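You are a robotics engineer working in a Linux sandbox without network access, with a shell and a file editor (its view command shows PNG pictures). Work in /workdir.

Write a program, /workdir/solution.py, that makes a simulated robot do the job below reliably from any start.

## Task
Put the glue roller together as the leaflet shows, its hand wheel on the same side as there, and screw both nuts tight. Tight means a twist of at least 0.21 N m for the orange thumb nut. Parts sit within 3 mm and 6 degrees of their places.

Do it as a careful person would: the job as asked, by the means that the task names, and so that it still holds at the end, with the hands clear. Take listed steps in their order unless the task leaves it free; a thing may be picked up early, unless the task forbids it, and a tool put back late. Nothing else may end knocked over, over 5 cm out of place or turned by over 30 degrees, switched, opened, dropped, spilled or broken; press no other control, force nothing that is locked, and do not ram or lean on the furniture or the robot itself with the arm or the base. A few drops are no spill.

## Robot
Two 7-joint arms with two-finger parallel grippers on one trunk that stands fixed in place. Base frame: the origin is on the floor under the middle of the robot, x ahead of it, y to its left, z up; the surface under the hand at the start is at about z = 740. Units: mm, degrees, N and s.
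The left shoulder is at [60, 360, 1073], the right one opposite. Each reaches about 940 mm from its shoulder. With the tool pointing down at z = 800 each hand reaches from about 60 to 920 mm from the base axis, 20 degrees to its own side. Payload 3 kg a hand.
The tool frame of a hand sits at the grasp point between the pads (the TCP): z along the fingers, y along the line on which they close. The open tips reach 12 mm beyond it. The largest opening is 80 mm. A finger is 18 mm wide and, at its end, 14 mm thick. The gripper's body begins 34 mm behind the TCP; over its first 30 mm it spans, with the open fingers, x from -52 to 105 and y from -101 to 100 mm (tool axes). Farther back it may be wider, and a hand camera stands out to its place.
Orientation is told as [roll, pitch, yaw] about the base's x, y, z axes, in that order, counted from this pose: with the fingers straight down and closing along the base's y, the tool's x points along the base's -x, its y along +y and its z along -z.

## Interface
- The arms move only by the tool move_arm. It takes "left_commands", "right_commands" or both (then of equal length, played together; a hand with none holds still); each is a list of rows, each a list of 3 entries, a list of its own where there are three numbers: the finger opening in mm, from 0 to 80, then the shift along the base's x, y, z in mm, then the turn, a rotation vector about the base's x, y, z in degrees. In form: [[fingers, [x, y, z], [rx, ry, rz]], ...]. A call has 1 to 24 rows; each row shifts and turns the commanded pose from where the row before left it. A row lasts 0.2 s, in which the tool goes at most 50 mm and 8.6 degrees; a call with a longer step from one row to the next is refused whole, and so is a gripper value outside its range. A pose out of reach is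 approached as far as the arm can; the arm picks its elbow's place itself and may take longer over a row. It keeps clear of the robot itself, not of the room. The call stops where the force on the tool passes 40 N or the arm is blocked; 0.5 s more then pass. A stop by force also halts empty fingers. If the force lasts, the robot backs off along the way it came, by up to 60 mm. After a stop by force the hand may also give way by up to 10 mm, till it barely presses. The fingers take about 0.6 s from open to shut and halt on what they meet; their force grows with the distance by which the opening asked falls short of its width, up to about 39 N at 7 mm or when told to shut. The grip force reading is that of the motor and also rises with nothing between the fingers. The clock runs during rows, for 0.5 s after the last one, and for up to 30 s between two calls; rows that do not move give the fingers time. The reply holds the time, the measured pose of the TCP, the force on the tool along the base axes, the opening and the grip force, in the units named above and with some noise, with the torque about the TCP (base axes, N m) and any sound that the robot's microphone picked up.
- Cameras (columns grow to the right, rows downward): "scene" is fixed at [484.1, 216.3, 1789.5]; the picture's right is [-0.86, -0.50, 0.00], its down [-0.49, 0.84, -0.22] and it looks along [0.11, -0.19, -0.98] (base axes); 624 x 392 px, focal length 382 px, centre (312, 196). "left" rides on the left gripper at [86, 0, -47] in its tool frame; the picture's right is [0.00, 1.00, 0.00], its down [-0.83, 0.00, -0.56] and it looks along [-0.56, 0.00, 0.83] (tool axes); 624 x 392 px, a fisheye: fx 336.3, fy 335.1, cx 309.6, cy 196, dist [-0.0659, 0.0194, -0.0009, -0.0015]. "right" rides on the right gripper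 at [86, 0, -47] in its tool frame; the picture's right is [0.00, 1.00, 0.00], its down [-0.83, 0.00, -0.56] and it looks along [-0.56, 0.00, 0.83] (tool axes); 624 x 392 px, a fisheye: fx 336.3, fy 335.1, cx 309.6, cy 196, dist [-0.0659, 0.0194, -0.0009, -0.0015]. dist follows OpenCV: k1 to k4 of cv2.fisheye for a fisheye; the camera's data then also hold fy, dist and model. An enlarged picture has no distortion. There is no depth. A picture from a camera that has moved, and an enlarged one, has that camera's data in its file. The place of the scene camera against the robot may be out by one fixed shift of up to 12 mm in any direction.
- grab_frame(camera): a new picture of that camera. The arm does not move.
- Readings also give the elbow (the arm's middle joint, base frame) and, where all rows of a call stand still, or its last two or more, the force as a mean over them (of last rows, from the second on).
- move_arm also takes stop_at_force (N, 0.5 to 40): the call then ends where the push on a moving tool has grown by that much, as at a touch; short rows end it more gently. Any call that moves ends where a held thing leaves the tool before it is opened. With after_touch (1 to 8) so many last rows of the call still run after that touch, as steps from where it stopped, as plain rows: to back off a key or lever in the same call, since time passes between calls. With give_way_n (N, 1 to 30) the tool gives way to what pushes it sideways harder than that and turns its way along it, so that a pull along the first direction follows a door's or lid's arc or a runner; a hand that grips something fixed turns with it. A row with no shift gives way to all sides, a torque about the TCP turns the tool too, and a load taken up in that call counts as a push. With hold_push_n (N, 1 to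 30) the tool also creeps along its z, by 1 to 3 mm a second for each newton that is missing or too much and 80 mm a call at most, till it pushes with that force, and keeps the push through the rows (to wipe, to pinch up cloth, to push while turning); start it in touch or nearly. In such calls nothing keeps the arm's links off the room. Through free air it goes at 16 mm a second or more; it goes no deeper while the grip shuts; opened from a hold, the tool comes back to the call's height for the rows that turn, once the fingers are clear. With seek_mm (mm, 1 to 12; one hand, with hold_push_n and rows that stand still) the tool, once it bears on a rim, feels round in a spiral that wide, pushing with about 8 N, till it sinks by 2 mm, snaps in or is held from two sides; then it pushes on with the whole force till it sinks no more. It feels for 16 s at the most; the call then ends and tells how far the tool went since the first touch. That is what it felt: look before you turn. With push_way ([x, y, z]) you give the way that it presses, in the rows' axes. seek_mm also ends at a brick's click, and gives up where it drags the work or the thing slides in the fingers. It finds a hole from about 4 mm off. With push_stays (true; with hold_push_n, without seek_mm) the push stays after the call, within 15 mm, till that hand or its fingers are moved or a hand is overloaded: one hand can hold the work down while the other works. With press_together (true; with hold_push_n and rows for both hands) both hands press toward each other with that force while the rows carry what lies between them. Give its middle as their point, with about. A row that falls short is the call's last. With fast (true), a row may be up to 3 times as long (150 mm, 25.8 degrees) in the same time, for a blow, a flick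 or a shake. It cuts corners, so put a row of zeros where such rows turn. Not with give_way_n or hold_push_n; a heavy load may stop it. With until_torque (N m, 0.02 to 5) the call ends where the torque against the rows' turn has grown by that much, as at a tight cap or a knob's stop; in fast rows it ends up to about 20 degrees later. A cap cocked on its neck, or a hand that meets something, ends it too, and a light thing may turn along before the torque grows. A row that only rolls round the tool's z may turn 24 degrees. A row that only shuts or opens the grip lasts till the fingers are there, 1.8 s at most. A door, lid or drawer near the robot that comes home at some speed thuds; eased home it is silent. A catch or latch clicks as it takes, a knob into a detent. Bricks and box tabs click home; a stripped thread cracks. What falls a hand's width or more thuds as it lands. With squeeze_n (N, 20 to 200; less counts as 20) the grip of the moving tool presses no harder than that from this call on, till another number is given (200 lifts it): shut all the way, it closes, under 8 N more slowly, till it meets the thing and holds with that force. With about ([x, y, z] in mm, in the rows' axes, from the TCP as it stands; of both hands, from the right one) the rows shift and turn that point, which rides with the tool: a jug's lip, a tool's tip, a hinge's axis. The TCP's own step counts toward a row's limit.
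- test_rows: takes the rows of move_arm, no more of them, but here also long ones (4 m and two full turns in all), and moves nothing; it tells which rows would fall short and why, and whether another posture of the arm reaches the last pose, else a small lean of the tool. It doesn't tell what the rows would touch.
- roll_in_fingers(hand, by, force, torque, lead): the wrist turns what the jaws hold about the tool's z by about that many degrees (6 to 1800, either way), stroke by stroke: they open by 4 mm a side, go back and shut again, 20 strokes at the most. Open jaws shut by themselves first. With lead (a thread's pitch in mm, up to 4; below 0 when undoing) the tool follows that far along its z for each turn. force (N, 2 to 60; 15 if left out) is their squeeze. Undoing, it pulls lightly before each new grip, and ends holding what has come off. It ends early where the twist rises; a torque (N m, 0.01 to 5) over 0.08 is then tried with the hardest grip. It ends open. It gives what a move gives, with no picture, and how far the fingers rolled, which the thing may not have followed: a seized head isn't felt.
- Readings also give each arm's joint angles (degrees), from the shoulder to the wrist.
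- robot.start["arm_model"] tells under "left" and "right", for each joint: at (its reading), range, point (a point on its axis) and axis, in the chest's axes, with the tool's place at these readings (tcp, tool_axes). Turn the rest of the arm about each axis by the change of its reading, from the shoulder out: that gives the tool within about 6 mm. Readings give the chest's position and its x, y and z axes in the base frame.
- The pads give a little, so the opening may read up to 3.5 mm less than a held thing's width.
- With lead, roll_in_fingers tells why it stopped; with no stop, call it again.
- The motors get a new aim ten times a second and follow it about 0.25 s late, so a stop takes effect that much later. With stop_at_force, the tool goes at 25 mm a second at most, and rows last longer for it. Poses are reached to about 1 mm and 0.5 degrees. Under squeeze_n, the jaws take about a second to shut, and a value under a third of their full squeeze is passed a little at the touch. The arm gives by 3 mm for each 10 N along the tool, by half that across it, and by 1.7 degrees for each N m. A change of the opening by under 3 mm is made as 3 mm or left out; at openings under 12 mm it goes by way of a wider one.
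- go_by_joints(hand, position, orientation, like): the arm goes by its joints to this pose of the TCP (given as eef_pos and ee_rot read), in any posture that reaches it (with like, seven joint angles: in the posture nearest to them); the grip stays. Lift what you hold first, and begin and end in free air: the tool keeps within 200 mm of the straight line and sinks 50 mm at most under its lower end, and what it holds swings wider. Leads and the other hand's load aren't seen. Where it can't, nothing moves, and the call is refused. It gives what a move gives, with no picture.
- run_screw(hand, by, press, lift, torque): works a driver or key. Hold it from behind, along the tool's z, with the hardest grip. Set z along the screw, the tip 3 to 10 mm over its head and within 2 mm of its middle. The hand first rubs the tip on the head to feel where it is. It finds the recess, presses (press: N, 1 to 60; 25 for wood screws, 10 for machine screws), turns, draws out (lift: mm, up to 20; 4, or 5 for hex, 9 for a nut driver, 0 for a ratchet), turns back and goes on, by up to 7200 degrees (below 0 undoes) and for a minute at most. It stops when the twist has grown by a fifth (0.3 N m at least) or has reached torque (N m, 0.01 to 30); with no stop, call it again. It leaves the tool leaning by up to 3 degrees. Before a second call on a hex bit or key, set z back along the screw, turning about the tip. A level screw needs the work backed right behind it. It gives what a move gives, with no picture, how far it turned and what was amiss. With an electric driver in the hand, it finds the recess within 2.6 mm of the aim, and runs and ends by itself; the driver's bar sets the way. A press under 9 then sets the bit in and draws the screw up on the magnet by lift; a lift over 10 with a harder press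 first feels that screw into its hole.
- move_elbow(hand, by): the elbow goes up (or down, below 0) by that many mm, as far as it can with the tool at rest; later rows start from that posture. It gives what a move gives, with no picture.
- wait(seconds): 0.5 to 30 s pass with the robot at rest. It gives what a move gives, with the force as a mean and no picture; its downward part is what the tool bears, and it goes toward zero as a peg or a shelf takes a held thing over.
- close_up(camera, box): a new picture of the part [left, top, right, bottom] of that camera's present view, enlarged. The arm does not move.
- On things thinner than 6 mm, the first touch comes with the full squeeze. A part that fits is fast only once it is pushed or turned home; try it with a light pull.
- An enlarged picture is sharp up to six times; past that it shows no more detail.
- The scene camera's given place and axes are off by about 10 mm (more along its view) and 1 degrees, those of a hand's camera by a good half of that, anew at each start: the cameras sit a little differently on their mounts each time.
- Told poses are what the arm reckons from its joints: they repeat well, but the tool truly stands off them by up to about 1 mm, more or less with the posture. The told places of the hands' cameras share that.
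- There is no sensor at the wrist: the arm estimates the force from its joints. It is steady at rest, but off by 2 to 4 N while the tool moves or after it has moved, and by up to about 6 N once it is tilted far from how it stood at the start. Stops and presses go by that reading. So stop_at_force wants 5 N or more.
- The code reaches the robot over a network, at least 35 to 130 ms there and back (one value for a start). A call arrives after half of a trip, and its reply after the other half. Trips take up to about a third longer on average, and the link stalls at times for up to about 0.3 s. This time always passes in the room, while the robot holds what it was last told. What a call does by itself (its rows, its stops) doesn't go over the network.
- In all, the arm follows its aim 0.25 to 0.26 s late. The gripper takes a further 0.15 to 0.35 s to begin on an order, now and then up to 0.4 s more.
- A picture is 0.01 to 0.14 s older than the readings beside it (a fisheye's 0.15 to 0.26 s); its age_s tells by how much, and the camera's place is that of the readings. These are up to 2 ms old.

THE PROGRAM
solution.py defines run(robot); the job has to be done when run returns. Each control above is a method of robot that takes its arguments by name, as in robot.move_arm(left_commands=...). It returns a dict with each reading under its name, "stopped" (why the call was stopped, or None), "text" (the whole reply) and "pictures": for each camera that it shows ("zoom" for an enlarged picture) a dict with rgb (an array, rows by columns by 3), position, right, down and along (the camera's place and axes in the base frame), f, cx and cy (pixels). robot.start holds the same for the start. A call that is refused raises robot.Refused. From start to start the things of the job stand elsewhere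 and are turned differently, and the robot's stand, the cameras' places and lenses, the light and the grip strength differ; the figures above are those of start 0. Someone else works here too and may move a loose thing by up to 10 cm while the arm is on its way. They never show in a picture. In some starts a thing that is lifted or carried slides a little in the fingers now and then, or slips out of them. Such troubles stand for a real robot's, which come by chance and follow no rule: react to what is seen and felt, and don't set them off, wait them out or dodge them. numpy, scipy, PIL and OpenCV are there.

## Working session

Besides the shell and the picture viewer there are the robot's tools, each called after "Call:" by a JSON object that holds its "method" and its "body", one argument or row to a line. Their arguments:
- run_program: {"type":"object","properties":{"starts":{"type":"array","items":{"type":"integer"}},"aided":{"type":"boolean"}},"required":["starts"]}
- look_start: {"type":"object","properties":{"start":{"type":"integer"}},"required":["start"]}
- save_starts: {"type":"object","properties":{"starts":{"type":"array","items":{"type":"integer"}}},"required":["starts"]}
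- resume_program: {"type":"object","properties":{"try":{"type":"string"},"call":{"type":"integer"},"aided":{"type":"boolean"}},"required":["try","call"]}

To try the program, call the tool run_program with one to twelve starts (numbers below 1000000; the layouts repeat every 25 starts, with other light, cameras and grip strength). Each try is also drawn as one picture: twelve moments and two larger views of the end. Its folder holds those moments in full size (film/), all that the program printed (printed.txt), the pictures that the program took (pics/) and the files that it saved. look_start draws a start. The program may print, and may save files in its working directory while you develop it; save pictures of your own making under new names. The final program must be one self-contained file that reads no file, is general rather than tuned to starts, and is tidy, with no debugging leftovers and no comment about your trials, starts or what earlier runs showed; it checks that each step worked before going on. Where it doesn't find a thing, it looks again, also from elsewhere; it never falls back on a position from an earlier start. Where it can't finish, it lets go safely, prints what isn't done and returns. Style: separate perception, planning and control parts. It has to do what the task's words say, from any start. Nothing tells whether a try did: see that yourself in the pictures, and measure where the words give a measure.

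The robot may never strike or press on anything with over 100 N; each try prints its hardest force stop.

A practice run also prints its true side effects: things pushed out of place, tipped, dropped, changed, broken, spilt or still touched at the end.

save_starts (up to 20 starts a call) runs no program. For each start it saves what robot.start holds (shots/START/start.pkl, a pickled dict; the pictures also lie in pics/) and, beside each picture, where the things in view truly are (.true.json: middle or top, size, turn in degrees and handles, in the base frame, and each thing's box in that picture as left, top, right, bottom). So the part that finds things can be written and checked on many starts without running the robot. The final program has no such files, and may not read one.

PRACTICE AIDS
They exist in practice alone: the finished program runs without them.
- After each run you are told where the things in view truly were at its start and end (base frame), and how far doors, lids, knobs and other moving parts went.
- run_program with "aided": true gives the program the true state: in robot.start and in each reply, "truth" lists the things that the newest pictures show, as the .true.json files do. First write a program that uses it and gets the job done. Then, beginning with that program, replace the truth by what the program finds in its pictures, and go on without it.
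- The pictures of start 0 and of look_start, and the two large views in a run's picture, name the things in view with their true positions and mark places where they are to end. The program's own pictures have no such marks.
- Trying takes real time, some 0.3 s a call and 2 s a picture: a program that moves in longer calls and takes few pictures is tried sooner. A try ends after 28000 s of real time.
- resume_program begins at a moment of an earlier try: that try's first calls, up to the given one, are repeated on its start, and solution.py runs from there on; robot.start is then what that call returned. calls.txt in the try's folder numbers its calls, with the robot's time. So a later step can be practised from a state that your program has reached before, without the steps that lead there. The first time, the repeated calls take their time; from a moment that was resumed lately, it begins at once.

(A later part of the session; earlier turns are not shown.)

Call:
{"method": "run_program", "body": {
  "starts": [200,202,212,209,216,218,219,220,221]
}}

```text
start 200: the program ran to its end; ended at 1585 s after 813 calls; force stops 0; side effects: none; picture: runs/038_start200/film.png
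truly, at the start (base frame, mm): glue roller frame middle [750.0, 80.0, 804.0], turned 106.0 degrees; glue trough middle [589.0, 364.0, 763.0], turned 46.0 degrees; steel glue roller middle [798.0, 347.0, 778.0], turned -90.0 degrees; rubber pressure roller middle [710.0, 360.0, 772.0], turned -90.0 degrees; bronze bottom bearing middle [795.0, -346.0, 749.0], turned 30.0 degrees; tall nylon bearing middle [855.0, -112.0, 761.0], turned 15.0 degrees; blue cap bearing middle [849.0, -178.0, 754.0], turned 83.0 degrees; bridge bar middle [673.0, -254.0, 752.0], turned -155.0 degrees; bronze bottom bearing middle [721.0, -202.0, 757.0], turned 172.0 degrees; tall nylon bearing middle [603.0, -304.0, 769.0], turned -13.0 degrees; blue cap bearing middle [789.0, -241.0, 757.0], turned 167.0 degrees; bridge bar middle [880.0, -254.0, 744.0], turned -157.0 degrees; feed table middle [597.0, -102.0, 760.0], turned 26.0 degrees; orange thumb nut middle [733.0, -266.0, 756.0], turned 134.0 degrees; orange thumb nut middle [547.0, -202.0, 748.0], turned 146.0 degrees; bearing board middle [708.0, -190.0, 744.0], turned -90.0 degrees
truly, at the end (base frame, mm): glue roller frame middle [677.0, 74.0, 804.0], turned 121.0 degrees; glue trough middle [662.0, 64.0, 765.0], turned 121.0 degrees; steel glue roller middle [655.0, 76.0, 792.0], turned 121.0 degrees; rubber pressure roller middle [662.0, 64.0, 835.0], turned -59.0 degrees; bronze bottom bearing middle [699.0, 2.0, 783.0], turned 121.0 degrees; tall nylon bearing middle [624.0, 127.0, 813.0], turned -59.0 degrees; blue cap bearing middle [625.0, 127.0, 844.0], turned -59.0 degrees; bridge bar middle [699.0, 3.0, 857.0], turned -60.0 degrees; bronze bottom bearing middle [624.0, 126.0, 783.0], turned -59.0 degrees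; tall nylon bearing middle [699.0, 2.0, 813.0], turned -59.0 degrees; blue cap bearing middle [699.0, 2.0, 844.0], turned 121.0 degrees; bridge bar middle [625.0, 127.0, 857.0], turned -59.0 degrees; feed table middle [712.0, 94.0, 817.0], turned 121.0 degrees; orange thumb nut middle [607.0, 116.0, 869.0], turned 45.0 degrees; orange thumb nut middle [681.0, -8.0, 869.0], turned 96.0 degrees; roller board middle [708.0, 350.0, 761.0], turned -90.0 degrees

start 202: the program ran to its end; ended at 1808 s after 925 calls; force stops 0; side effects: none; picture: runs/038_start202/film.png
truly, at the start (base frame, mm): glue roller frame middle [748.0, 38.0, 804.0], turned 71.0 degrees; glue trough middle [625.0, 355.0, 763.0], turned -113.0 degrees; steel glue roller middle [874.0, 393.0, 767.0], turned -152.0 degrees; rubber pressure roller middle [721.0, 336.0, 772.0], turned -91.0 degrees; bronze bottom bearing middle [670.0, -398.0, 749.0], turned 101.0 degrees; tall nylon bearing middle [779.0, -133.0, 769.0], turned 17.0 degrees; blue cap bearing middle [854.0, -278.0, 752.0], turned 36.0 degrees; bridge bar middle [777.0, -287.0, 752.0], turned 146.0 degrees; bronze bottom bearing middle [720.0, -248.0, 757.0], turned -95.0 degrees; tall nylon bearing middle [822.0, -211.0, 769.0], turned -116.0 degrees; blue cap bearing middle [561.0, -279.0, 752.0], turned 47.0 degrees; bridge bar middle [693.0, -339.0, 752.0], turned -59.0 degrees; feed table middle [595.0, -180.0, 760.0], turned -124.0 degrees; orange thumb nut middle [752.0, -197.0, 756.0], turned -21.0 degrees; orange thumb nut middle [608.0, -331.0, 756.0], turned 166.0 degrees; bearing board middle [708.0, -240.0, 744.0], turned -90.0 degrees
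truly, at the end (base frame, mm): glue roller frame middle [678.0, 20.0, 804.0], turned 104.0 degrees; glue trough middle [661.0, 15.0, 765.0], turned -76.0 degrees; steel glue roller middle [657.0, 29.0, 792.0], turned 104.0 degrees; rubber pressure roller middle [661.0, 16.0, 835.0], turned -76.0 degrees; bronze bottom bearing middle [642.0, 86.0, 783.0], turned -76.0 degrees; tall nylon bearing middle [678.0, -54.0, 813.0], turned 104.0 degrees; blue cap bearing middle [643.0, 86.0, 844.0], turned -76.0 degrees; bridge bar middle [678.0, -54.0, 857.0], turned -76.0 degrees; bronze bottom bearing middle [678.0, -54.0, 783.0], turned -76.0 degrees; tall nylon bearing middle [643.0, 86.0, 813.0], turned 104.0 degrees; blue cap bearing middle [678.0, -54.0, 844.0], turned 104.0 degrees; bridge bar middle [643.0, 85.0, 857.0], turned -76.0 degrees; feed table middle [717.0, 30.0, 817.0], turned 104.0 degrees; orange thumb nut middle [658.0, -59.0, 869.0], turned -40.0 degrees; orange thumb nut middle [623.0, 81.0, 869.0], turned 78.0 degrees

start 212: the program ran to its end; ended at 1210 s after 649 calls; force stops 0; side effects: none; picture: runs/038_start212/film.png
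truly, at the start (base frame, mm): glue roller frame middle [749.0, -8.0, 804.0], turned -104.0 degrees; glue trough middle [545.0, 367.0, 761.0], turned 113.0 degrees; steel glue roller middle [825.0, 340.0, 769.0], turned -145.0 degrees; rubber pressure roller middle [685.0, 296.0, 772.0], turned -93.0 degrees; bronze bottom bearing middle [713.0, -197.0, 757.0], turned -90.0 degrees; tall nylon bearing middle [768.0, -174.0, 769.0], turned 155.0 degrees; blue cap bearing middle [856.0, -274.0, 749.0], turned 150.0 degrees; bridge bar middle [783.0, -256.0, 752.0], turned 43.0 degrees; bronze bottom bearing middle [754.0, -335.0, 757.0], turned -48.0 degrees; tall nylon bearing middle [676.0, -401.0, 769.0], turned -135.0 degrees; blue cap bearing middle [811.0, -319.0, 757.0], turned 2.0 degrees; bridge bar middle [877.0, -356.0, 744.0], turned -93.0 degrees; feed table middle [612.0, -252.0, 760.0], turned 159.0 degrees; orange thumb nut middle [669.0, -336.0, 756.0], turned -178.0 degrees; orange thumb nut middle [566.0, -406.0, 751.0], turned 71.0 degrees; bearing board middle [708.0, -290.0, 744.0], turned -90.0 degrees
truly, at the end (base frame, mm): glue roller frame middle [674.0, -7.0, 804.0], turned -65.0 degrees; glue trough middle [691.0, 0.0, 765.0], turned 116.0 degrees; steel glue roller middle [906.0, 241.0, 763.0], turned -139.0 degrees; rubber pressure roller middle [685.0, 296.0, 772.0], turned -93.0 degrees; bronze bottom bearing middle [721.0, -64.0, 783.0], turned 115.0 degrees; tall nylon bearing middle [768.0, -174.0, 769.0], turned 155.0 degrees; blue cap bearing middle [856.0, -274.0, 749.0], turned 150.0 degrees; bridge bar middle [783.0, -256.0, 752.0], turned 43.0 degrees; bronze bottom bearing middle [660.0, 66.0, 783.0], turned -65.0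 degrees; tall nylon bearing middle [676.0, -401.0, 769.0], turned -135.0 degrees; blue cap bearing middle [811.0, -319.0, 757.0], turned 2.0 degrees; bridge bar middle [877.0, -356.0, 744.0], turned -93.0 degrees; feed table middle [612.0, -252.0, 760.0], turned 159.0 degrees; orange thumb nut middle [669.0, -336.0, 756.0], turned -178.0 degrees; orange thumb nut middle [566.0, -406.0, 751.0], turned 71.0 degrees

start 209: the program ran to its end; ended at 1870 s after 952 calls; force stops 0; side effects: none; picture: runs/038_start209/film.png
truly, at the start (base frame, mm): glue roller frame middle [794.0, -79.0, 804.0], turned 157.0 degrees; glue trough middle [663.0, 233.0, 763.0], turned 99.0 degrees; steel glue roller middle [834.0, 177.0, 778.0], turned -92.0 degrees; rubber pressure roller middle [746.0, 192.0, 772.0], turned -92.0 degrees; bronze bottom bearing middle [840.0, -451.0, 757.0], turned 139.0 degrees; tall nylon bearing middle [863.0, -263.0, 769.0], turned 175.0 degrees; blue cap bearing middle [842.0, -383.0, 757.0], turned 103.0 degrees; bridge bar middle [772.0, -337.0, 752.0], turned -152.0 degrees; bronze bottom bearing middle [839.0, -322.0, 757.0], turned -174.0 degrees; tall nylon bearing middle [927.0, -405.0, 761.0], turned 24.0 degrees; blue cap bearing middle [696.0, -388.0, 757.0], turned -134.0 degrees; bridge bar middle [672.0, -458.0, 752.0], turned 116.0 degrees; feed table middle [649.0, -256.0, 760.0], turned -34.0 degrees; orange thumb nut middle [597.0, -387.0, 748.0], turned -52.0 degrees; orange thumb nut middle [880.0, -313.0, 756.0], turned -88.0 degrees
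truly, at the end (base frame, mm): glue roller frame middle [684.0, -62.0, 804.0], turned 150.0 degrees; glue trough middle [676.0, -78.0, 765.0], turned 150.0 degrees; steel glue roller middle [664.0, -72.0, 792.0], turned 150.0 degrees; rubber pressure roller middle [676.0, -78.0, 835.0], turned -30.0 degrees; bronze bottom bearing middle [738.0, -114.0, 783.0], turned 150.0 degrees; tall nylon bearing middle [613.0, -42.0, 813.0], turned -30.0 degrees; blue cap bearing middle [613.0, -42.0, 844.0], turned 150.0 degrees; bridge bar middle [737.0, -114.0, 857.0], turned 150.0 degrees; bronze bottom bearing middle [612.0, -42.0, 783.0], turned -30.0 degrees; tall nylon bearing middle [738.0, -114.0, 813.0], turned 150.0 degrees; blue cap bearing middle [738.0, -114.0, 844.0], turned 150.0 degrees; bridge bar middle [613.0, -42.0, 857.0], turned 150.0 degrees; feed table middle [705.0, -28.0, 817.0], turned 150.0 degrees; orange thumb nut middle [727.0, -132.0, 869.0], turned -55.0 degrees; orange thumb nut middle [603.0, -60.0, 869.0], turned 122.0 degrees; base unit drawer middle [250.0, 691.0, 739.0], slid to 0.0 (shut 0.0, open 445.0)
truly, parts that move: base unit drawer slides from 0 (shut) to 445 (open) mm: 0 at the start, 0 to 0 on the way, 0 at the end

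start 216: the program ran to its end; ended at 1393 s after 798 calls; force stops 1, the hardest at 40 N; side effects: none; picture: runs/038_start216/film.png
truly, at the start (base frame, mm): glue roller frame middle [774.0, -20.0, 804.0], turned -110.0 degrees; glue trough middle [567.0, 293.0, 762.0], turned 118.0 degrees; steel glue roller middle [798.0, 247.0, 778.0], turned -90.0 degrees; rubber pressure roller middle [710.0, 260.0, 772.0], turned -90.0 degrees; bronze bottom bearing middle [700.0, -228.0, 757.0], turned -87.0 degrees; tall nylon bearing middle [835.0, -187.0, 769.0], turned -129.0 degrees; blue cap bearing middle [796.0, -321.0, 757.0], turned -90.0 degrees; bridge bar middle [543.0, -312.0, 744.0], turned 60.0 degrees; bronze bottom bearing middle [854.0, -318.0, 753.0], turned 144.0 degrees; tall nylon bearing middle [829.0, -255.0, 769.0], turned -24.0 degrees; blue cap bearing middle [624.0, -342.0, 757.0], turned -147.0 degrees; bridge bar middle [713.0, -383.0, 752.0], turned -90.0 degrees; feed table middle [570.0, -194.0, 759.0], turned -41.0 degrees; orange thumb nut middle [643.0, -413.0, 756.0], turned 118.0 degrees; orange thumb nut middle [862.0, -374.0, 748.0], turned 52.0 degrees; roller board middle [708.0, 250.0, 761.0], turned -90.0 degrees
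truly, at the end (base frame, mm): glue roller frame middle [647.0, -3.0, 804.0], turned -88.0 degrees; glue trough middle [665.0, -3.0, 765.0], turned 91.0 degrees; steel glue roller middle [666.0, -15.0, 792.0], turned -88.0 degrees; rubber pressure roller middle [710.0, 260.0, 772.0], turned -90.0 degrees; bronze bottom bearing middle [663.0, 69.0, 783.0], turned -88.0 degrees; tall nylon bearing middle [663.0, 69.0, 813.0], turned -89.0 degrees; blue cap bearing middle [796.0, -321.0, 757.0], turned -90.0 degrees; bridge bar middle [543.0, -312.0, 744.0], turned 60.0 degrees; bronze bottom bearing middle [668.0, -74.0, 783.0], turned 92.0 degrees; tall nylon bearing middle [880.0, 28.0, 750.0], turned 37.0 degrees; blue cap bearing middle [624.0, -342.0, 757.0], turned -147.0 degrees; bridge bar middle [713.0, -383.0, 752.0], turned -90.0 degrees; feed table middle [570.0, -194.0, 759.0], turned -41.0 degrees; orange thumb nut middle [643.0, -413.0, 756.0], turned 118.0 degrees; orange thumb nut middle [862.0, -374.0, 748.0], turned 52.0 degrees

start 218: the program ran to its end; ended at 1525 s after 766 calls; force stops 0; side effects: none; picture: runs/038_start218/film.png
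truly, at the start (base frame, mm): glue roller frame middle [665.0, -70.0, 804.0], turned 6.0 degrees; glue trough middle [596.0, 245.0, 763.0], turned 128.0 degrees; steel glue roller middle [792.0, 252.0, 778.0], turned -97.0 degrees; rubber pressure roller middle [706.0, 275.0, 772.0], turned -97.0 degrees; bronze bottom bearing middle [809.0, -450.0, 749.0], turned 74.0 degrees; tall nylon bearing middle [842.0, -199.0, 766.0], turned 82.0 degrees; blue cap bearing middle [842.0, -270.0, 756.0], turned 51.0 degrees; bridge bar middle [668.0, -322.0, 752.0], turned 53.0 degrees; bronze bottom bearing middle [748.0, -258.0, 757.0], turned -87.0 degrees; tall nylon bearing middle [870.0, -328.0, 761.0], turned 167.0 degrees; blue cap bearing middle [799.0, -370.0, 757.0], turned -116.0 degrees; bridge bar middle [775.0, -308.0, 752.0], turned -130.0 degrees; feed table middle [620.0, -228.0, 760.0], turned -90.0 degrees; orange thumb nut middle [549.0, -303.0, 748.0], turned -177.0 degrees; orange thumb nut middle [558.0, -420.0, 748.0], turned 143.0 degrees; roller board middle [703.0, 265.0, 761.0], turned -97.0 degrees
truly, at the end (base frame, mm): glue roller frame middle [665.0, -70.0, 804.0], turned 6.0 degrees; glue trough middle [662.0, -52.0, 765.0], turned 6.0 degrees; steel glue roller middle [676.0, -51.0, 792.0], turned 6.0 degrees; rubber pressure roller middle [663.0, -52.0, 835.0], turned 6.0 degrees; bronze bottom bearing middle [592.0, -59.0, 783.0], turned 6.0 degrees; tall nylon bearing middle [591.0, -60.0, 813.0], turned -174.0 degrees; blue cap bearing middle [734.0, -44.0, 844.0], turned -175.0 degrees; bridge bar middle [734.0, -44.0, 857.0], turned 6.0 degrees; bronze bottom bearing middle [734.0, -44.0, 783.0], turned 6.0 degrees; tall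 nylon bearing middle [734.0, -44.0, 813.0], turned -174.0 degrees; blue cap bearing middle [591.0, -60.0, 844.0], turned 6.0 degrees; bridge bar middle [591.0, -59.0, 857.0], turned 7.0 degrees; feed table middle [669.0, -109.0, 817.0], turned 6.0 degrees; orange thumb nut middle [732.0, -24.0, 869.0], turned 170.0 degrees; orange thumb nut middle [589.0, -39.0, 869.0], turned 77.0 degrees

start 219: the program ran to its end; ended at 1552 s after 802 calls; force stops 0; side effects: none; picture: runs/038_start219/film.png
truly, at the start (base frame, mm): glue roller frame middle [740.0, -28.0, 804.0], turned -109.0 degrees; glue trough middle [568.0, 363.0, 763.0], turned 69.0 degrees; steel glue roller middle [864.0, 344.0, 766.0], turned -127.0 degrees; rubber pressure roller middle [700.0, 295.0, 772.0], turned -88.0 degrees; bronze bottom bearing middle [740.0, -193.0, 757.0], turned -94.0 degrees; tall nylon bearing middle [846.0, -199.0, 766.0], turned 73.0 degrees; blue cap bearing middle [848.0, -297.0, 754.0], turned -120.0 degrees; bridge bar middle [734.0, -254.0, 752.0], turned 83.0 degrees; bronze bottom bearing middle [706.0, -397.0, 757.0], turned 143.0 degrees; tall nylon bearing middle [767.0, -305.0, 769.0], turned 153.0 degrees; blue cap bearing middle [849.0, -356.0, 754.0], turned -40.0 degrees; bridge bar middle [616.0, -373.0, 752.0], turned -101.0 degrees; feed table middle [640.0, -248.0, 760.0], turned -100.0 degrees; orange thumb nut middle [713.0, -340.0, 756.0], turned -20.0 degrees; orange thumb nut middle [544.0, -302.0, 748.0], turned -79.0 degrees; bearing board middle [708.0, -290.0, 744.0], turned -90.0 degrees
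truly, at the end (base frame, mm): glue roller frame middle [660.0, -10.0, 804.0], turned -69.0 degrees; glue trough middle [677.0, -4.0, 765.0], turned 111.0 degrees; steel glue roller middle [683.0, -16.0, 792.0], turned -69.0 degrees; rubber pressure roller middle [678.0, -4.0, 835.0], turned -69.0 degrees; bronze bottom bearing middle [652.0, 63.0, 783.0], turned 111.0 degrees; tall nylon bearing middle [703.0, -71.0, 813.0], turned 111.0 degrees; blue cap bearing middle [652.0, 63.0, 844.0], turned -69.0 degrees; bridge bar middle [651.0, 64.0, 857.0], turned -69.0 degrees; bronze bottom bearing middle [704.0, -71.0, 783.0], turned 111.0 degrees; tall nylon bearing middle [652.0, 63.0, 813.0], turned 111.0 degrees; blue cap bearing middle [703.0, -71.0, 844.0], turned -69.0 degrees; bridge bar middle [703.0, -71.0, 857.0], turned -70.0 degrees; feed table middle [623.0, -24.0, 817.0], turned -69.0 degrees; orange thumb nut middle [671.0, 71.0, 869.0], turned 76.0 degrees; orange thumb nut middle [722.0, -64.0, 869.0], turned -99.0 degrees

start 220: the program ran to its end; ended at 1471 s after 760 calls; force stops 1, the hardest at 40 N; side effects: none; picture: runs/038_start220/film.png
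truly, at the start (base frame, mm): glue roller frame middle [756.0, -77.0, 804.0], turned -78.0 degrees; glue trough middle [610.0, 147.0, 763.0], turned -16.0 degrees; steel glue roller middle [789.0, 178.0, 778.0], turned -89.0 degrees; rubber pressure roller middle [701.0, 189.0, 772.0], turned -89.0 degrees; bronze bottom bearing middle [713.0, -247.0, 757.0], turned -90.0 degrees; tall nylon bearing middle [796.0, -247.0, 769.0], turned -90.0 degrees; blue cap bearing middle [562.0, -376.0, 752.0], turned 64.0 degrees; bridge bar middle [639.0, -385.0, 752.0], turned 86.0 degrees; bronze bottom bearing middle [854.0, -365.0, 753.0], turned -54.0 degrees; tall nylon bearing middle [717.0, -420.0, 769.0], turned -50.0 degrees; blue cap bearing middle [765.0, -421.0, 757.0], turned 4.0 degrees; bridge bar middle [571.0, -457.0, 748.0], turned -172.0 degrees; feed table middle [577.0, -281.0, 760.0], turned -31.0 degrees; orange thumb nut middle [822.0, -421.0, 756.0], turned -17.0 degrees; orange thumb nut middle [732.0, -314.0, 756.0], turned -25.0 degrees; roller board middle [699.0, 179.0, 761.0], turned -89.0 degrees
truly, at the end (base frame, mm): glue roller frame middle [652.0, -70.0, 804.0], turned -91.0 degrees; glue trough middle [671.0, -70.0, 765.0], turned -91.0 degrees; steel glue roller middle [670.0, -82.0, 792.0], turned -91.0 degrees; rubber pressure roller middle [670.0, -70.0, 835.0], turned -91.0 degrees; bronze bottom bearing middle [672.0, 2.0, 783.0], turned 88.0 degrees; tall nylon bearing middle [672.0, 2.0, 813.0], turned -91.0 degrees; blue cap bearing middle [669.0, -142.0, 844.0], turned 89.0 degrees; bridge bar middle [671.0, 2.0, 857.0], turned -91.0 degrees; bronze bottom bearing middle [669.0, -142.0, 783.0], turned -91.0 degrees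; tall nylon bearing middle [669.0, -142.0, 813.0], turned -91.0 degrees; blue cap bearing middle [672.0, 2.0, 844.0], turned 89.0 degrees; bridge bar middle [669.0, -142.0, 857.0], turned -91.0 degrees; feed table middle [613.0, -69.0, 817.0], turned -91.0 degrees; orange thumb nut middle [689.0, -142.0, 869.0], turned 63.0 degrees; orange thumb nut middle [692.0, 2.0, 869.0], turned -26.0 degrees; base unit drawer middle [200.0, 691.0, 739.0], slid to 0.0 (shut 0.0, open 445.0)
truly, parts that move: base unit drawer slides from 0 (shut) to 445 (open) mm: 0 at the start, 0 to 0 on the way, 0 at the end

start 221: the program ran to its end; ended at 1630 s after 818 calls; force stops 0; side effects: none; picture: runs/038_start221/film.png
truly, at the start (base frame, mm): glue roller frame middle [770.0, 4.0, 804.0], turned -90.0 degrees; glue trough middle [575.0, 244.0, 763.0], turned 158.0 degrees; steel glue roller middle [785.0, 257.0, 778.0], turned -89.0 degrees; rubber pressure roller middle [696.0, 268.0, 772.0], turned -89.0 degrees; bronze bottom bearing middle [739.0, -210.0, 757.0], turned -106.0 degrees; tall nylon bearing middle [877.0, -124.0, 761.0], turned 28.0 degrees; blue cap bearing middle [770.0, -365.0, 757.0], turned 146.0 degrees; bridge bar middle [692.0, -378.0, 752.0], turned -84.0 degrees; bronze bottom bearing middle [619.0, -348.0, 757.0], turned 84.0 degrees; tall nylon bearing middle [796.0, -259.0, 769.0], turned -90.0 degrees; blue cap bearing middle [562.0, -410.0, 753.0], turned -90.0 degrees; bridge bar middle [872.0, -360.0, 744.0], turned 123.0 degrees; feed table middle [604.0, -236.0, 760.0], turned -12.0 degrees; orange thumb nut middle [547.0, -351.0, 748.0], turned -150.0 degrees; orange thumb nut middle [700.0, -302.0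, 756.0], turned -105.0 degrees; roller board middle [695.0, 258.0, 761.0], turned -89.0 degrees
truly, at the end (base frame, mm): glue roller frame middle [672.0, -9.0, 804.0], turned -64.0 degrees; glue trough middle [689.0, -1.0, 765.0], turned -64.0 degrees; steel glue roller middle [694.0, -13.0, 792.0], turned -64.0 degrees; rubber pressure roller middle [688.0, -1.0, 835.0], turned -64.0 degrees; bronze bottom bearing middle [656.0, 63.0, 783.0], turned -64.0 degrees; tall nylon bearing middle [720.0, -66.0, 813.0], turned 116.0 degrees; blue cap bearing middle [656.0, 63.0, 844.0], turned 116.0 degrees; bridge bar middle [656.0, 64.0, 857.0], turned -64.0 degrees; bronze bottom bearing middle [719.0, -65.0, 783.0], turned -64.0 degrees; tall nylon bearing middle [656.0, 64.0, 813.0], turned -64.0 degrees; blue cap bearing middle [720.0, -66.0, 844.0], turned 116.0 degrees; bridge bar middle [721.0, -65.0, 857.0], turned 116.0 degrees; feed table middle [636.0, -27.0, 817.0], turned -64.0 degrees; orange thumb nut middle [738.0, -56.0, 869.0], turned -92.0 degrees; orange thumb nut middle [674.0, 73.0, 869.0], turned -154.0 degrees
```

```bash
cd /workdir && python3 summ.py 038 | cut -c1-1500; for d in runs/038_*; do echo $d $(tail -1 $d/rss.txt); done
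```

```text
038_start200 calls 813 real 1724 step13 rss 290 | drag ; drag ; drag ; 410:down(nylon bearing) ; 531:down(blue cap) ; 649:stuck bridge bar 1.8/15.8 ; 650:STOPPED move_arm stopped in row 3 (right hand): it sank and bears again, or is held from two sides; the comman ; 650:TEXT the right tool went since the first touch: [0.3, 0.6, -4.7] ; 650:seek 4.6  ; T0.69 ; T0.69 ; left 0 | low bridge bar p149:0.51 frame p167:0.50
038_start202 calls 925 real 1799 step13 rss 298 | drag ; 279:down(steel roller) ; 440:down(blue cap) ; 502:down(blue cap) ; T0.60 ; 694:!the thumb nut is not in the fingers as it should be. ; 695:down(thumb nut) ; T0.55 ; 795:down(feed table) ; 796:STOPPED move_arm stopped in row 4 (right hand): the held thing left the tool; the commanded pose is now the me ; 796:!the right arm was stopped on its way: stopped in row 4 (right hand): the held thing left the tool; the commanded pose is now the measured one. ; 837:STOPPED move_arm stopped in row 4 (right hand): the held thing left the tool; the commanded pose is now the me ; 837:!the feed table did not come up. ; 876:down(feed table) ; left 0 | low thumb nut p145:0.32,p145:0.32
038_start209 calls 952 real 1889 step13 rss 300 | drag ; drag ; drag ; 229:STOPPED move_arm stopped in row 10 (left hand): the held thing left the tool; the commanded pose is now the me ; 229:!the left arm was stopped on its way: stopped in row 10 (left hand): the held thing left the tool; the commanded pose is now the measured one. ; 327:down(bronze bearing) ; 422:down(nylon bearing) ; 488:down(nylon bearing) ; 609:lineup7(blue cap) ; T0.71 ; 771:down(thumb nut) ; 806:!the thumb nut is not in the fingers as it should be. ; 807:down(thumb nut) ; T0.67 ; 903:down(feed table) ; left 0 | low frame p161:0.53 thumb nut p169:0.33,p169:0.33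 feed table p190:0.41
038_start212 calls 649 real 933 step2 rss 295 | drag ; drag ; 324:STOPPED move_arm stopped in row 5 (left hand): the held thing left the tool; the commanded pose is now the mea ; 324:!the left arm was stopped on its way: stopped in row 5 (left hand): the held thing left the tool; the commanded pose is now the measured one. ; 355:!the fingers did not close on the steel roller. ; 391:!the fingers did not close on the steel roller. ; 428:!the fingers did not close on the steel roller. ; 487:!the fingers did not close on the steel roller. ; 548:!the fingers did not close on the steel roller. ; rake ; rake ; rake ; rake ; !!<run_path>.Hopeless: too many tries ; left 11 | low 
038_start216 calls 798 real 1109 step4 rss 296 | 175:STOPPED move_arm stopped in row 6 (right hand): the force on the tool passed its limit at 40 N (the readings a ; drag ; drag ; drag ; drag ; drag ; 354:down(bronze bearing) ; 449:STOPPED move_arm stopped in row 16 (right hand): the held thing left the tool; the commanded pose is now the m ; 449:!the right arm was stopped on its way: stopped in row 16 (right hand): the held thing left the tool; the commanded pose is now the measured one. ; 550:lineup6(nylon bearing) ; 558:!there is no way to take the nylon bearing. ; 585:!there is no way to take the nylon bearing. ; 609:!there is no way to take the nylon bearing. ; 636:!there is no way to take the nylon bearing. ; 665:!there is no way to take the nylon bearing. ; 689:!there is no way to take the nylon bearing. ; 716:!there is no way to take the nylon bearing. ; 739:!there is no way to take the nylon bearing. ; 768:!there is no way to take the nylon bearing. ; 795:!there is no way to take the nylon bearing. ; !!<run_path>.Hopeless: too many tries ; left 9 | low 
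038_start218 calls 766 real 1584 step13 rss 285 | 180:STOPPED move_arm stopped in row 4 (right hand): the held thing left the tool; the commanded pose is now the me ; 180:!the bronze bearing did not come up. ; 341:lineup6(nylon bearing) ; 474:stuck blue cap 11.5/14.0 ; 493:stuck blue cap 11.4/14.4 ; 514:lineup5(blue cap) ; 567:STOPPED move_arm stopped in row 11 (right hand): the held thing left the tool; the commanded pose is now the m ; 567:!the right arm was stopped on its way: stopped in row 11 (right hand): the held thing left the tool; the commanded pose is now the measured one. ; T0.55 ; T0.45 ; left 0 | low frame p59:0.54,p83:0.53 blue cap p111:0.50
038_start219 calls 802 real 1661 step13 rss 293 | drag ; drag ; 389:down(nylon bearing) ; 516:down(blue cap) ; 635:!the thumb nut is not where it was. ; T0.91 ; T0.77 ; left 0 | low thumb nut p141:0.01
038_start220 calls 760 real 1561 step13 rss 337 | drag ; drag ; drag ; 286:STOPPED move_arm stopped in row 1 (right hand): the force on the tool passed its limit at 40 N (the readings a ; 286:!the fingers did not close on the bronze bearing. ; 559:!the bridge bar is not where it was. ; T0.69 ; T0.67 ; left 0 | low bridge bar p128:0.15
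038_start221 calls 818 real 1637 step13 rss 295 | drag ; drag ; 259:stuck glue trough 3.8/6.8 ; 260:STOPPED move_arm stopped in row 3 (left hand): it sank and bears again, or is held from two sides; the command ; 260:TEXT the left tool went since the first touch: [-0.2, 1.4, -2.9] ; 260:seek 3.4  ; 410:down(nylon bearing) ; 649:lineup5(thumb nut) ; T0.64 ; 692:!the fingers did not close on the thumb nut. ; T0.75 ; left 0 | low frame p80:0.52
runs/038_start200 813 298124 237472 ('left', 0)
runs/038_start202 925 305768 245208 ('left', 0)
runs/038_start209 952 307724 244544 ('left', 0)
runs/038_start212 649 308832 230160 ('left', 11)
runs/038_start216 798 351240 290072 ('left', 9)
runs/038_start218 766 292172 226776 ('left', 0)
runs/038_start219 802 300792 239828 ('left', 0)
runs/038_start220 760 345752 270904 ('left', 0)
runs/038_start221 818 302984 221084 ('left', 0)
```

```bash
cd /workdir && cat src/70_job.py && cat src/60_handling.py
```

```text
# ======================================================================================
# The job
# ======================================================================================
class Job:
    def __init__(self, robot):
        self.bench = Bench(robot)
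        self.handler = Handler(self.bench)
        self.handled, self.tried = None, []
        self.steps_left = list(STEPS)

    def do(self):
        self.persist(self.bench.survey, 3)
        self.persist(self.bring_frame_near, 8)
        for step in STEPS:
            self.persist(partial(self.advance, step), 10)
            self.steps_left.remove(step)

    def withdraw(self):
        """Set down whatever is held, and take the hands away."""
        for action in (self.free_hands, *(partial(self.bench.park, arm) for arm in self.bench.arms)):
            try:
                action()
            except Setback as setback:
                print(f"Setback: {setback}.")

    def persist(self, action, tries):
        """Repeat an action till it says that it is done, putting things straight after each setback."""
        self.tried, upset = [], False
        for _ in range(tries):
            try:
                if upset:
                    self.recover()
                upset = False
                if action():
                    return
            except Setback as setback:
                print(f"Setback: {setback}.")
                upset = True
        raise Hopeless("too many tries")

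    def recover(self):
        self.free_hands()
        self.bench.forget(self.handled)
        self.handled = None
        for arm in self.bench.arms:
            self.bench.park(arm)
        if self.bench.all_of(FRAME):
            self.bench.check_frame()

    def free_hands(self):
        bench = self.bench
        for arm in bench.arms:
            arm.settle()
            if arm.load and arm.gap > 2:
                self.handler.put_down(arm, refuges(arm, bench.others()))
            elif arm.load:
                arm.load.pose, arm.load = arm.tool, None

    def arm_for(self, *kinds):
        things = self.bench.all_of(*kinds) or [self.bench.frame]
        return self.bench.nearest_arm(np.mean([thing.centre for thing in things], 0))

    def bring_frame_near(self):
        """Give the frame one pull toward the robot; True once no pull helps any more."""
        bench = self.bench
        pull = Dragging(bench.frame, bench.others(bench.frame), self.arm_for(NUT, BAR, CAP),
                        self.arm_for(STEEL, RUBBER)).plan()
        if pull:
            self.handler.drag(*pull)
        return pull is None

    def advance(self, step):
        """Take a part to its seat or, where that can't be done in one go, to a better place; True once it is in."""
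        bench, handler, things = self.bench, self.handler, self.bench.parts_for(step)
        if things[0].step:
            return step.kind is not NUT or self.finish_nut(things[0])
        grasps = wary_of(self.tried, step.kind, grasps_of(step.kind))
        plans = {thing: plan_transfer(bench.arms, grasps, lying_site(thing, bench.others(thing)),
                                      seat_site(step, bench.frame, bench.others(thing))) for thing in things}
        thing = self.handled = min(plans, key=lambda thing: plans[thing].cost if plans[thing] else np.inf)
        if plans[thing] is None:
            self.restage(thing, step)
            return False
        arm = plans[thing].arm
        self.tried.append(plans[thing].grasp)
        handler.pick_up(thing, plans[thing])
        if step.kind is NUT:
            handler.set_on_stud(arm, step)
            handler.screw_down(arm, thing, step)
            return True
        handler.put_in(arm, step)
        if bench.inspect(arm, thing, step) <= GOOD_SCORE:
            raise Setback(f"the {step.kind.name} is not to be seen at its seat")
        return thing.step is step

    def finish_nut(self, thing):
        """Go back to a nut that is on its thread but not yet tight."""
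        site = lying_site(thing, self.bench.others(thing))
        site.most_lean = 4.0
        plan = plan_transfer(self.bench.arms, grasps_of(NUT), site, site)
        if plan is None:
            raise Setback("the thumb nut is out of reach")
        self.handler.take(thing, plan.arm, plan.grasp, plan.take)
        plan.arm.load = None
        self.handler.screw_down(plan.arm, thing, thing.step)
        return True

    def restage(self, thing, step):
        bench, handler, others = self.bench, self.handler, self.bench.others(thing)
        if plan := plan_restaging(bench.arms, thing, others, bench.frame.pose @ step.seat, self.tried):
            transfer, site = plan
            self.tried.append(transfer.grasp)
            handler.pick_up(thing, transfer)
            handler.put_down(transfer.arm, [site])
        elif plan := plan_raking(bench.arms, thing, others):
            handler.rake(thing, *plan)
        else:
            raise Setback(f"there is no way to take the {thing.kind.name}")
        bench.forget(thing)


def run(robot):
    job = Job(robot)
    try:
        job.do()
    except Exception as reason:
        print(f"Giving up: {reason}.")
    job.withdraw()
    if job.steps_left:
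        print("Not done: " + ", ".join(step.kind.name for step in job.steps_left) + ".")
    else:
        print("The glue roller is put together and both nuts are tight.")


# ======================================================================================
# Handling: taking a part, lining it up by sight, putting it in or down
# ======================================================================================
LINED_UP, LEAST_SLIP, SEATED = 0.45, 0.6, 1.7
TOUCH, SLIDING = 6.0, 14.0
THREAD_PITCH, THREAD_LENGTH = 1.0, STUD_TOP - POST_TOP - 8
SNUG, TIGHT = 0.3, 0.24
RIDE_UP = 0.7


def press_on(thing, stance):
    """How far past its place a part is lowered, so that the place bears it before the fingers open."""
    return 0.0 if stance.fall else 1.5 + 0.3 * thing.kind.weight


class Handler:
    def __init__(self, bench):
        self.bench = bench

    def take(self, thing, arm, grasp, stance):
        """Check from just above that the thing still lies there, and grip it."""
        bench, kind, thing.pose = self.bench, thing.kind, stance.rest
        arm.set_fingers(stance.opening)
        bench.travel(arm, backed_off(stance.tool, HOVER))
        picture = arm.photograph(thing.centre, kind.shape.radius + 20)
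        match = best_fit(kind, [thing.pose], [picture], ON_TABLE if kind.stands else NEARLY, bench.others(thing),
                         (1.5, 4))
        tool = stance.tool
        if match.seen > 0.2:
            if match.score < GOOD_SCORE:
                raise Setback(f"the {kind.name} is not where it was")
            place = on_table(match.pose) if kind.stands else Obstacles(bench.others(thing)).rested(kind, match.pose)
            tool, thing.pose = place @ inverse(thing.pose) @ tool, place
        arm.aim = picture.tool
        if not (arm.feel_to(backed_off(tool, 25)) and arm.feel_to(backed_off(tool, 4)) and arm.feel_to(tool, 1.5, 7)):
            if difference(arm.tool, tool)[0] > 2.5:
                arm.feel_to(backed_off(arm.aim, HOVER))
                raise Setback(f"the fingers met something on their way to the {kind.name}")
            arm.follow([backed_off(arm.tool, 0.8)])
        arm.set_fingers(0)
        arm.load, arm.origin = thing, thing.pose
        arm.grasp = Grasp(inverse(thing.pose) @ arm.tool, max(arm.gap, 8) if grasp.rough else grasp.width)
        if not arm.holds():
            self.let_go(arm, stance.opening)
            raise Setback(f"the fingers did not close on the {kind.name}")

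    def pick_up(self, thing, transfer):
        arm = transfer.arm
        self.take(thing, arm, transfer.grasp, transfer.take)
        start = arm.tool
        try:
            if not (arm.follow([shift(z=6) @ arm.aim], 2) and arm.follow([shift(z=HOVER - 6) @ arm.aim], 10)):
                raise Setback(f"the {thing.kind.name} did not come up")
            if not transfer.grasp.rough:
                self.see_load(arm, arm.photograph(apply(arm.tool, 15 * EZ), thing.kind.shape.radius + 25))
        except Setback:
            if arm.gap > 2:
                arm.feel_to(start, 4, TOUCH)
                self.let_go(arm, min(arm.gap + 8, transfer.take.opening))
            raise

    def see_load(self, arm, picture, least_slip=0.0):
        """Note how the part sits between the pads, where it may have slid or swung."""
        thing, blockers = arm.load, self.bench.others()
        arm.check_hold()
        spread = np.r_[2.0, 2.0, 2.0, np.where(np.abs(arm.grasp.tool[:3, 1]) > 0.7, 3.0, 0.25)]
        in_hand = inverse(arm.grasp.squared().tool)
        match = best_fit(thing.kind, [picture.tool @ in_hand], [picture], spread, blockers)
        if match.score < FAIR_SCORE:
            slips = itertools.product((0, -5, 5), (0, 5, 10), (0, -10, 10, -22, 22))
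            starts = [picture.tool @ shift(x, 0, z) @ turn(EY, angle) @ in_hand for x, z, angle in slips]
            match = best_fit(thing.kind, [match.pose] + starts, [picture], spread, blockers, (2.0,))
        if match.score < GOOD_SCORE:
            raise Setback(f"the {thing.kind.name} is not in the fingers as it should be")
        thing.pose = picture.tool @ inverse(arm.grasp.tool)
        if picture.apparent_move(thing.solids.corners, thing.pose, match.pose) > least_slip:
            thing.pose, arm.grasp = match.pose, Grasp(inverse(match.pose) @ picture.tool, arm.grasp.width)

    def misfit(self, arm, wanted):
        """The move that would bring the held part to the wanted pose in the frame."""
        picture = arm.photograph(apply(arm.tool, 25 * EZ), 75)
        self.see_load(arm, picture, LEAST_SLIP)
        return self.bench.see_frame(picture, [arm.load]) @ wanted @ inverse(arm.load.pose)

    def line_up(self, arm, step):
        """Bring the held part over its seat, correcting by sight; give the stance and the way left to go."""
        bench, thing, planned = self.bench, arm.load, None
        for count in range(7):
            if planned is None or max(difference(planned.tool, arm.grasp.tool) / np.array([1.5, 3])) > 1:
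                planned, stance = arm.grasp, plan_leaving(arm, arm.grasp, seat_site(step, bench.frame, bench.others()))
                if stance is None:
                    raise Setback(f"the {thing.kind.name} can't go in as it is held")
                entry = inverse(bench.frame.pose) @ shift(z=step.entry) @ stance.rest
                bench.travel(arm, raised(shift(z=step.entry) @ stance.rest @ planned.tool, arm.bodies()))
                move = self.misfit(arm, entry)
                continue
            goal = move @ arm.aim
            if not arm.follow([shift(z=max(arm.aim[2, 3] - goal[2, 3], 0)) @ goal], 5) or not arm.feel_to(goal):
                raise Setback(f"the {thing.kind.name} met something above its place")
            move = self.misfit(arm, entry)
            corners = apply(thing.pose, thing.solids.corners)
            lower = corners[corners[:, 2] < corners[:, 2].min() + 8]
            misses = (apply(move, lower) - lower) @ bench.frame.pose[:3, :2]
            miss = max(np.abs(misses).max() / (1 + thing.kind.shape.radius // 40), 0.7 * abs(misses[:, 0].mean()))
            if miss < LINED_UP + 0.06 * count:
                return stance, thing.pose[2, 3] - (move @ thing.pose)[2, 3] + step.entry - stance.fall
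        raise Setback(f"the {thing.kind.name} could not be lined up")

    def lower(self, arm, depth, beyond, force=TOUCH, aside=np.zeros(3)):
        """Sink by that much and a little more, slowly at both ends; give how much of the depth is left."""
        start, level, end = arm.aim, arm.tool[2, 3] - depth, depth + beyond
        in_slot = max(force, SLIDING) if depth > 30 else force
        for until, step, limit in ((min(end, 7), 1.0, force), (depth - 3, 4.0, in_slot), (end, 1.0, in_slot)):
            goal = pose(aside * (until > 7) - until * EZ) @ start
            if goal[2, 3] < arm.aim[2, 3] - 0.2 and not arm.feel_to(goal, step, limit):
                break
        else:
            if not beyond and arm.tool[2, 3] > level + 1:
                arm.feel_to(shift(z=level - arm.tool[2, 3]) @ arm.aim, 1.0, force)
        return arm.tool[2, 3] - level

    def let_go(self, arm, opening):
        arm.set_fingers(opening)
        arm.load = None
        if not arm.feel_to(backed_off(arm.aim, HOVER)):
            raise Setback("the fingers caught on their way out")

    def put_in(self, arm, step):
        """Lower the held part onto its seat; where it sticks, draw it back and line it up anew."""
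        thing = arm.load
        for count in range(4):
            stance, depth = self.line_up(arm, step)
            start, aside = arm.tool, (1 + count / 2) * step.aside * self.bench.frame.pose[:3, 0]
            left = self.lower(arm, depth, press_on(thing, stance), TOUCH + 1 + 2.5 * count, aside)
            if SEATED < left < 6:
                left -= arm.feel_for_seat()
            arm.check_hold()
            if left < SEATED:
                self.let_go(arm, stance.opening)
                thing.pose = stance.rest
                return
            arm.feel_to(start, 3, 20)
        raise Setback(f"the {thing.kind.name} sticks on its way in")

    def set_on_stud(self, arm, step):
        _, depth = self.line_up(arm, step)
        if np.linalg.norm(arm.grasp.tool[:2, 3]) > 1.5:
            raise Setback("the thumb nut is not in the middle of the fingers")
        if abs(self.lower(arm, depth, 0.0) - THREAD_LENGTH + 0.5) > 1.8 or not arm.holds():
            raise Setback("the thumb nut did not come to rest on its stud")

    def screw_down(self, arm, thing, step):
        """Turn a nut that stands on its stud, between the fingers, till it is down on the bar and tight."""
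        by = 450.0
        for _ in range(8):
            arm.screw(by=by, lead=THREAD_PITCH, torque=SNUG)
            arm.load = None
            height = self.centre_on_nut(arm, thing, step)
            for _ in range(2 * (height < 1.3)):
                if (twist := self.tighten(arm, thing)) > TIGHT:
                    print(f"A thumb nut is tight: it bore {twist:.2f} N m.")
                    return self.let_go(arm, arm.opening)
            by = min(360 * max(height + 0.7, 0.5) / THREAD_PITCH, 1800)
        raise Setback("the thumb nut does not get tight")

    def tighten(self, arm, thing):
        """Turn a nut with the hardest grip till the pads, having lain flat on it, ride up its knurls.
        Give the twist that this took, or 0 if the nut turned freely all the way."""
        start, opening = arm.aim, arm.opening
        stroke = plan_stroke(arm, Obstacles(self.bench.others(thing)))
        if not (stroke and arm.follow(stroke[:1])):
            raise Setback("the hand has no room to turn the thumb nut")
        arm.set_fingers(0)
        first_gap, gaps, loaded, ridden_up = arm.gap, [], [], False
        while len(gaps) + 1 < len(stroke) and not ridden_up and arm.follow([stroke[len(gaps) + 1]]):
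            gaps.append(arm.gap)
            loaded.append(arm.moment[2])
            ridden_up = min(gaps) < first_gap + 0.1 and arm.gap > min(gaps) + RIDE_UP
        arm.set_fingers(opening)
        idle = []
        for tool in stroke[:len(gaps)][:-5:-1]:
            arm.follow([tool])
            idle.append(arm.moment[2])
        arm.follow([start])
        return np.mean(loaded[-4:]) - np.mean(idle) if ridden_up else 0.0

    def centre_on_nut(self, arm, thing, step):
        """Bring the open fingers squarely round a nut on its stud; give its height over the bar."""
        picture = arm.photograph(apply(arm.tool, 20 * EZ), 65)
        seat = self.bench.see_frame(picture) @ step.seat
        match = fit_at_seat(step, seat, [picture], self.bench.others(thing))
        if match.score < GOOD_SCORE or not sits_at(NUT, match.pose, seat):
            thing.step = None
            raise Setback("the thumb nut is not on its stud")
        thing.pose, thing.step, arm.aim = match.pose, step, picture.tool
        height = match.pose[2, 3] - seat[2, 3]
        level = align(picture.tool[:3, 2], -EZ) @ picture.tool
        arm.follow([pose(apply(seat, (0, 0, height + arm.grasp.tool[2, 3])), level[:3, :3])], 3)
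        return height

    def put_down(self, arm, sites):
        """Set the held part down on the first of these sites that allows it."""
        thing = arm.load
        for site in sites:
            stance = plan_leaving(arm, arm.grasp, site)
            if stance and plan_route(arm, site.obstacles, shift(z=15) @ stance.tool):
                break
        else:
            raise Setback(f"there is no room to put the {thing.kind.name} down")
        self.bench.travel(arm, shift(z=15) @ stance.tool)
        arm.check_hold()
        self.lower(arm, 15.0, press_on(thing, stance))
        thing.pose = stance.rest
        self.let_go(arm, stance.opening)

    def rake(self, thing, arm, tool, move):
        """Press the shut fingers lightly on a part and draw it along."""
        arm.set_fingers(0)
        self.bench.travel(arm, shift(z=15) @ tool)
        self.lower(arm, 15.0, 2.0)
        arm.follow([pose(move) @ arm.aim], 4, stop_at_force=20)
        thing.pose = pose(move) @ thing.pose
        arm.feel_to(shift(z=HOVER) @ arm.aim)

    def drag(self, arm, grasp, stance, poses):
        frame = self.bench.frame
        self.take(frame, arm, grasp, stance)
        arm.load, start = None, arm.aim
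        way = [pose(start[:3, 3] - (poses[0] @ grasp.tool)[:3, 3]) @ place @ grasp.tool for place in poses[1:]]
        arm.follow(way, 5.0, stop_at_force=32)
        self.bench.set_frame(arm.tool @ inverse(arm.grasp.tool))
        self.let_go(arm, stance.opening)
        self.bench.measure_frame(arm, 3)
```

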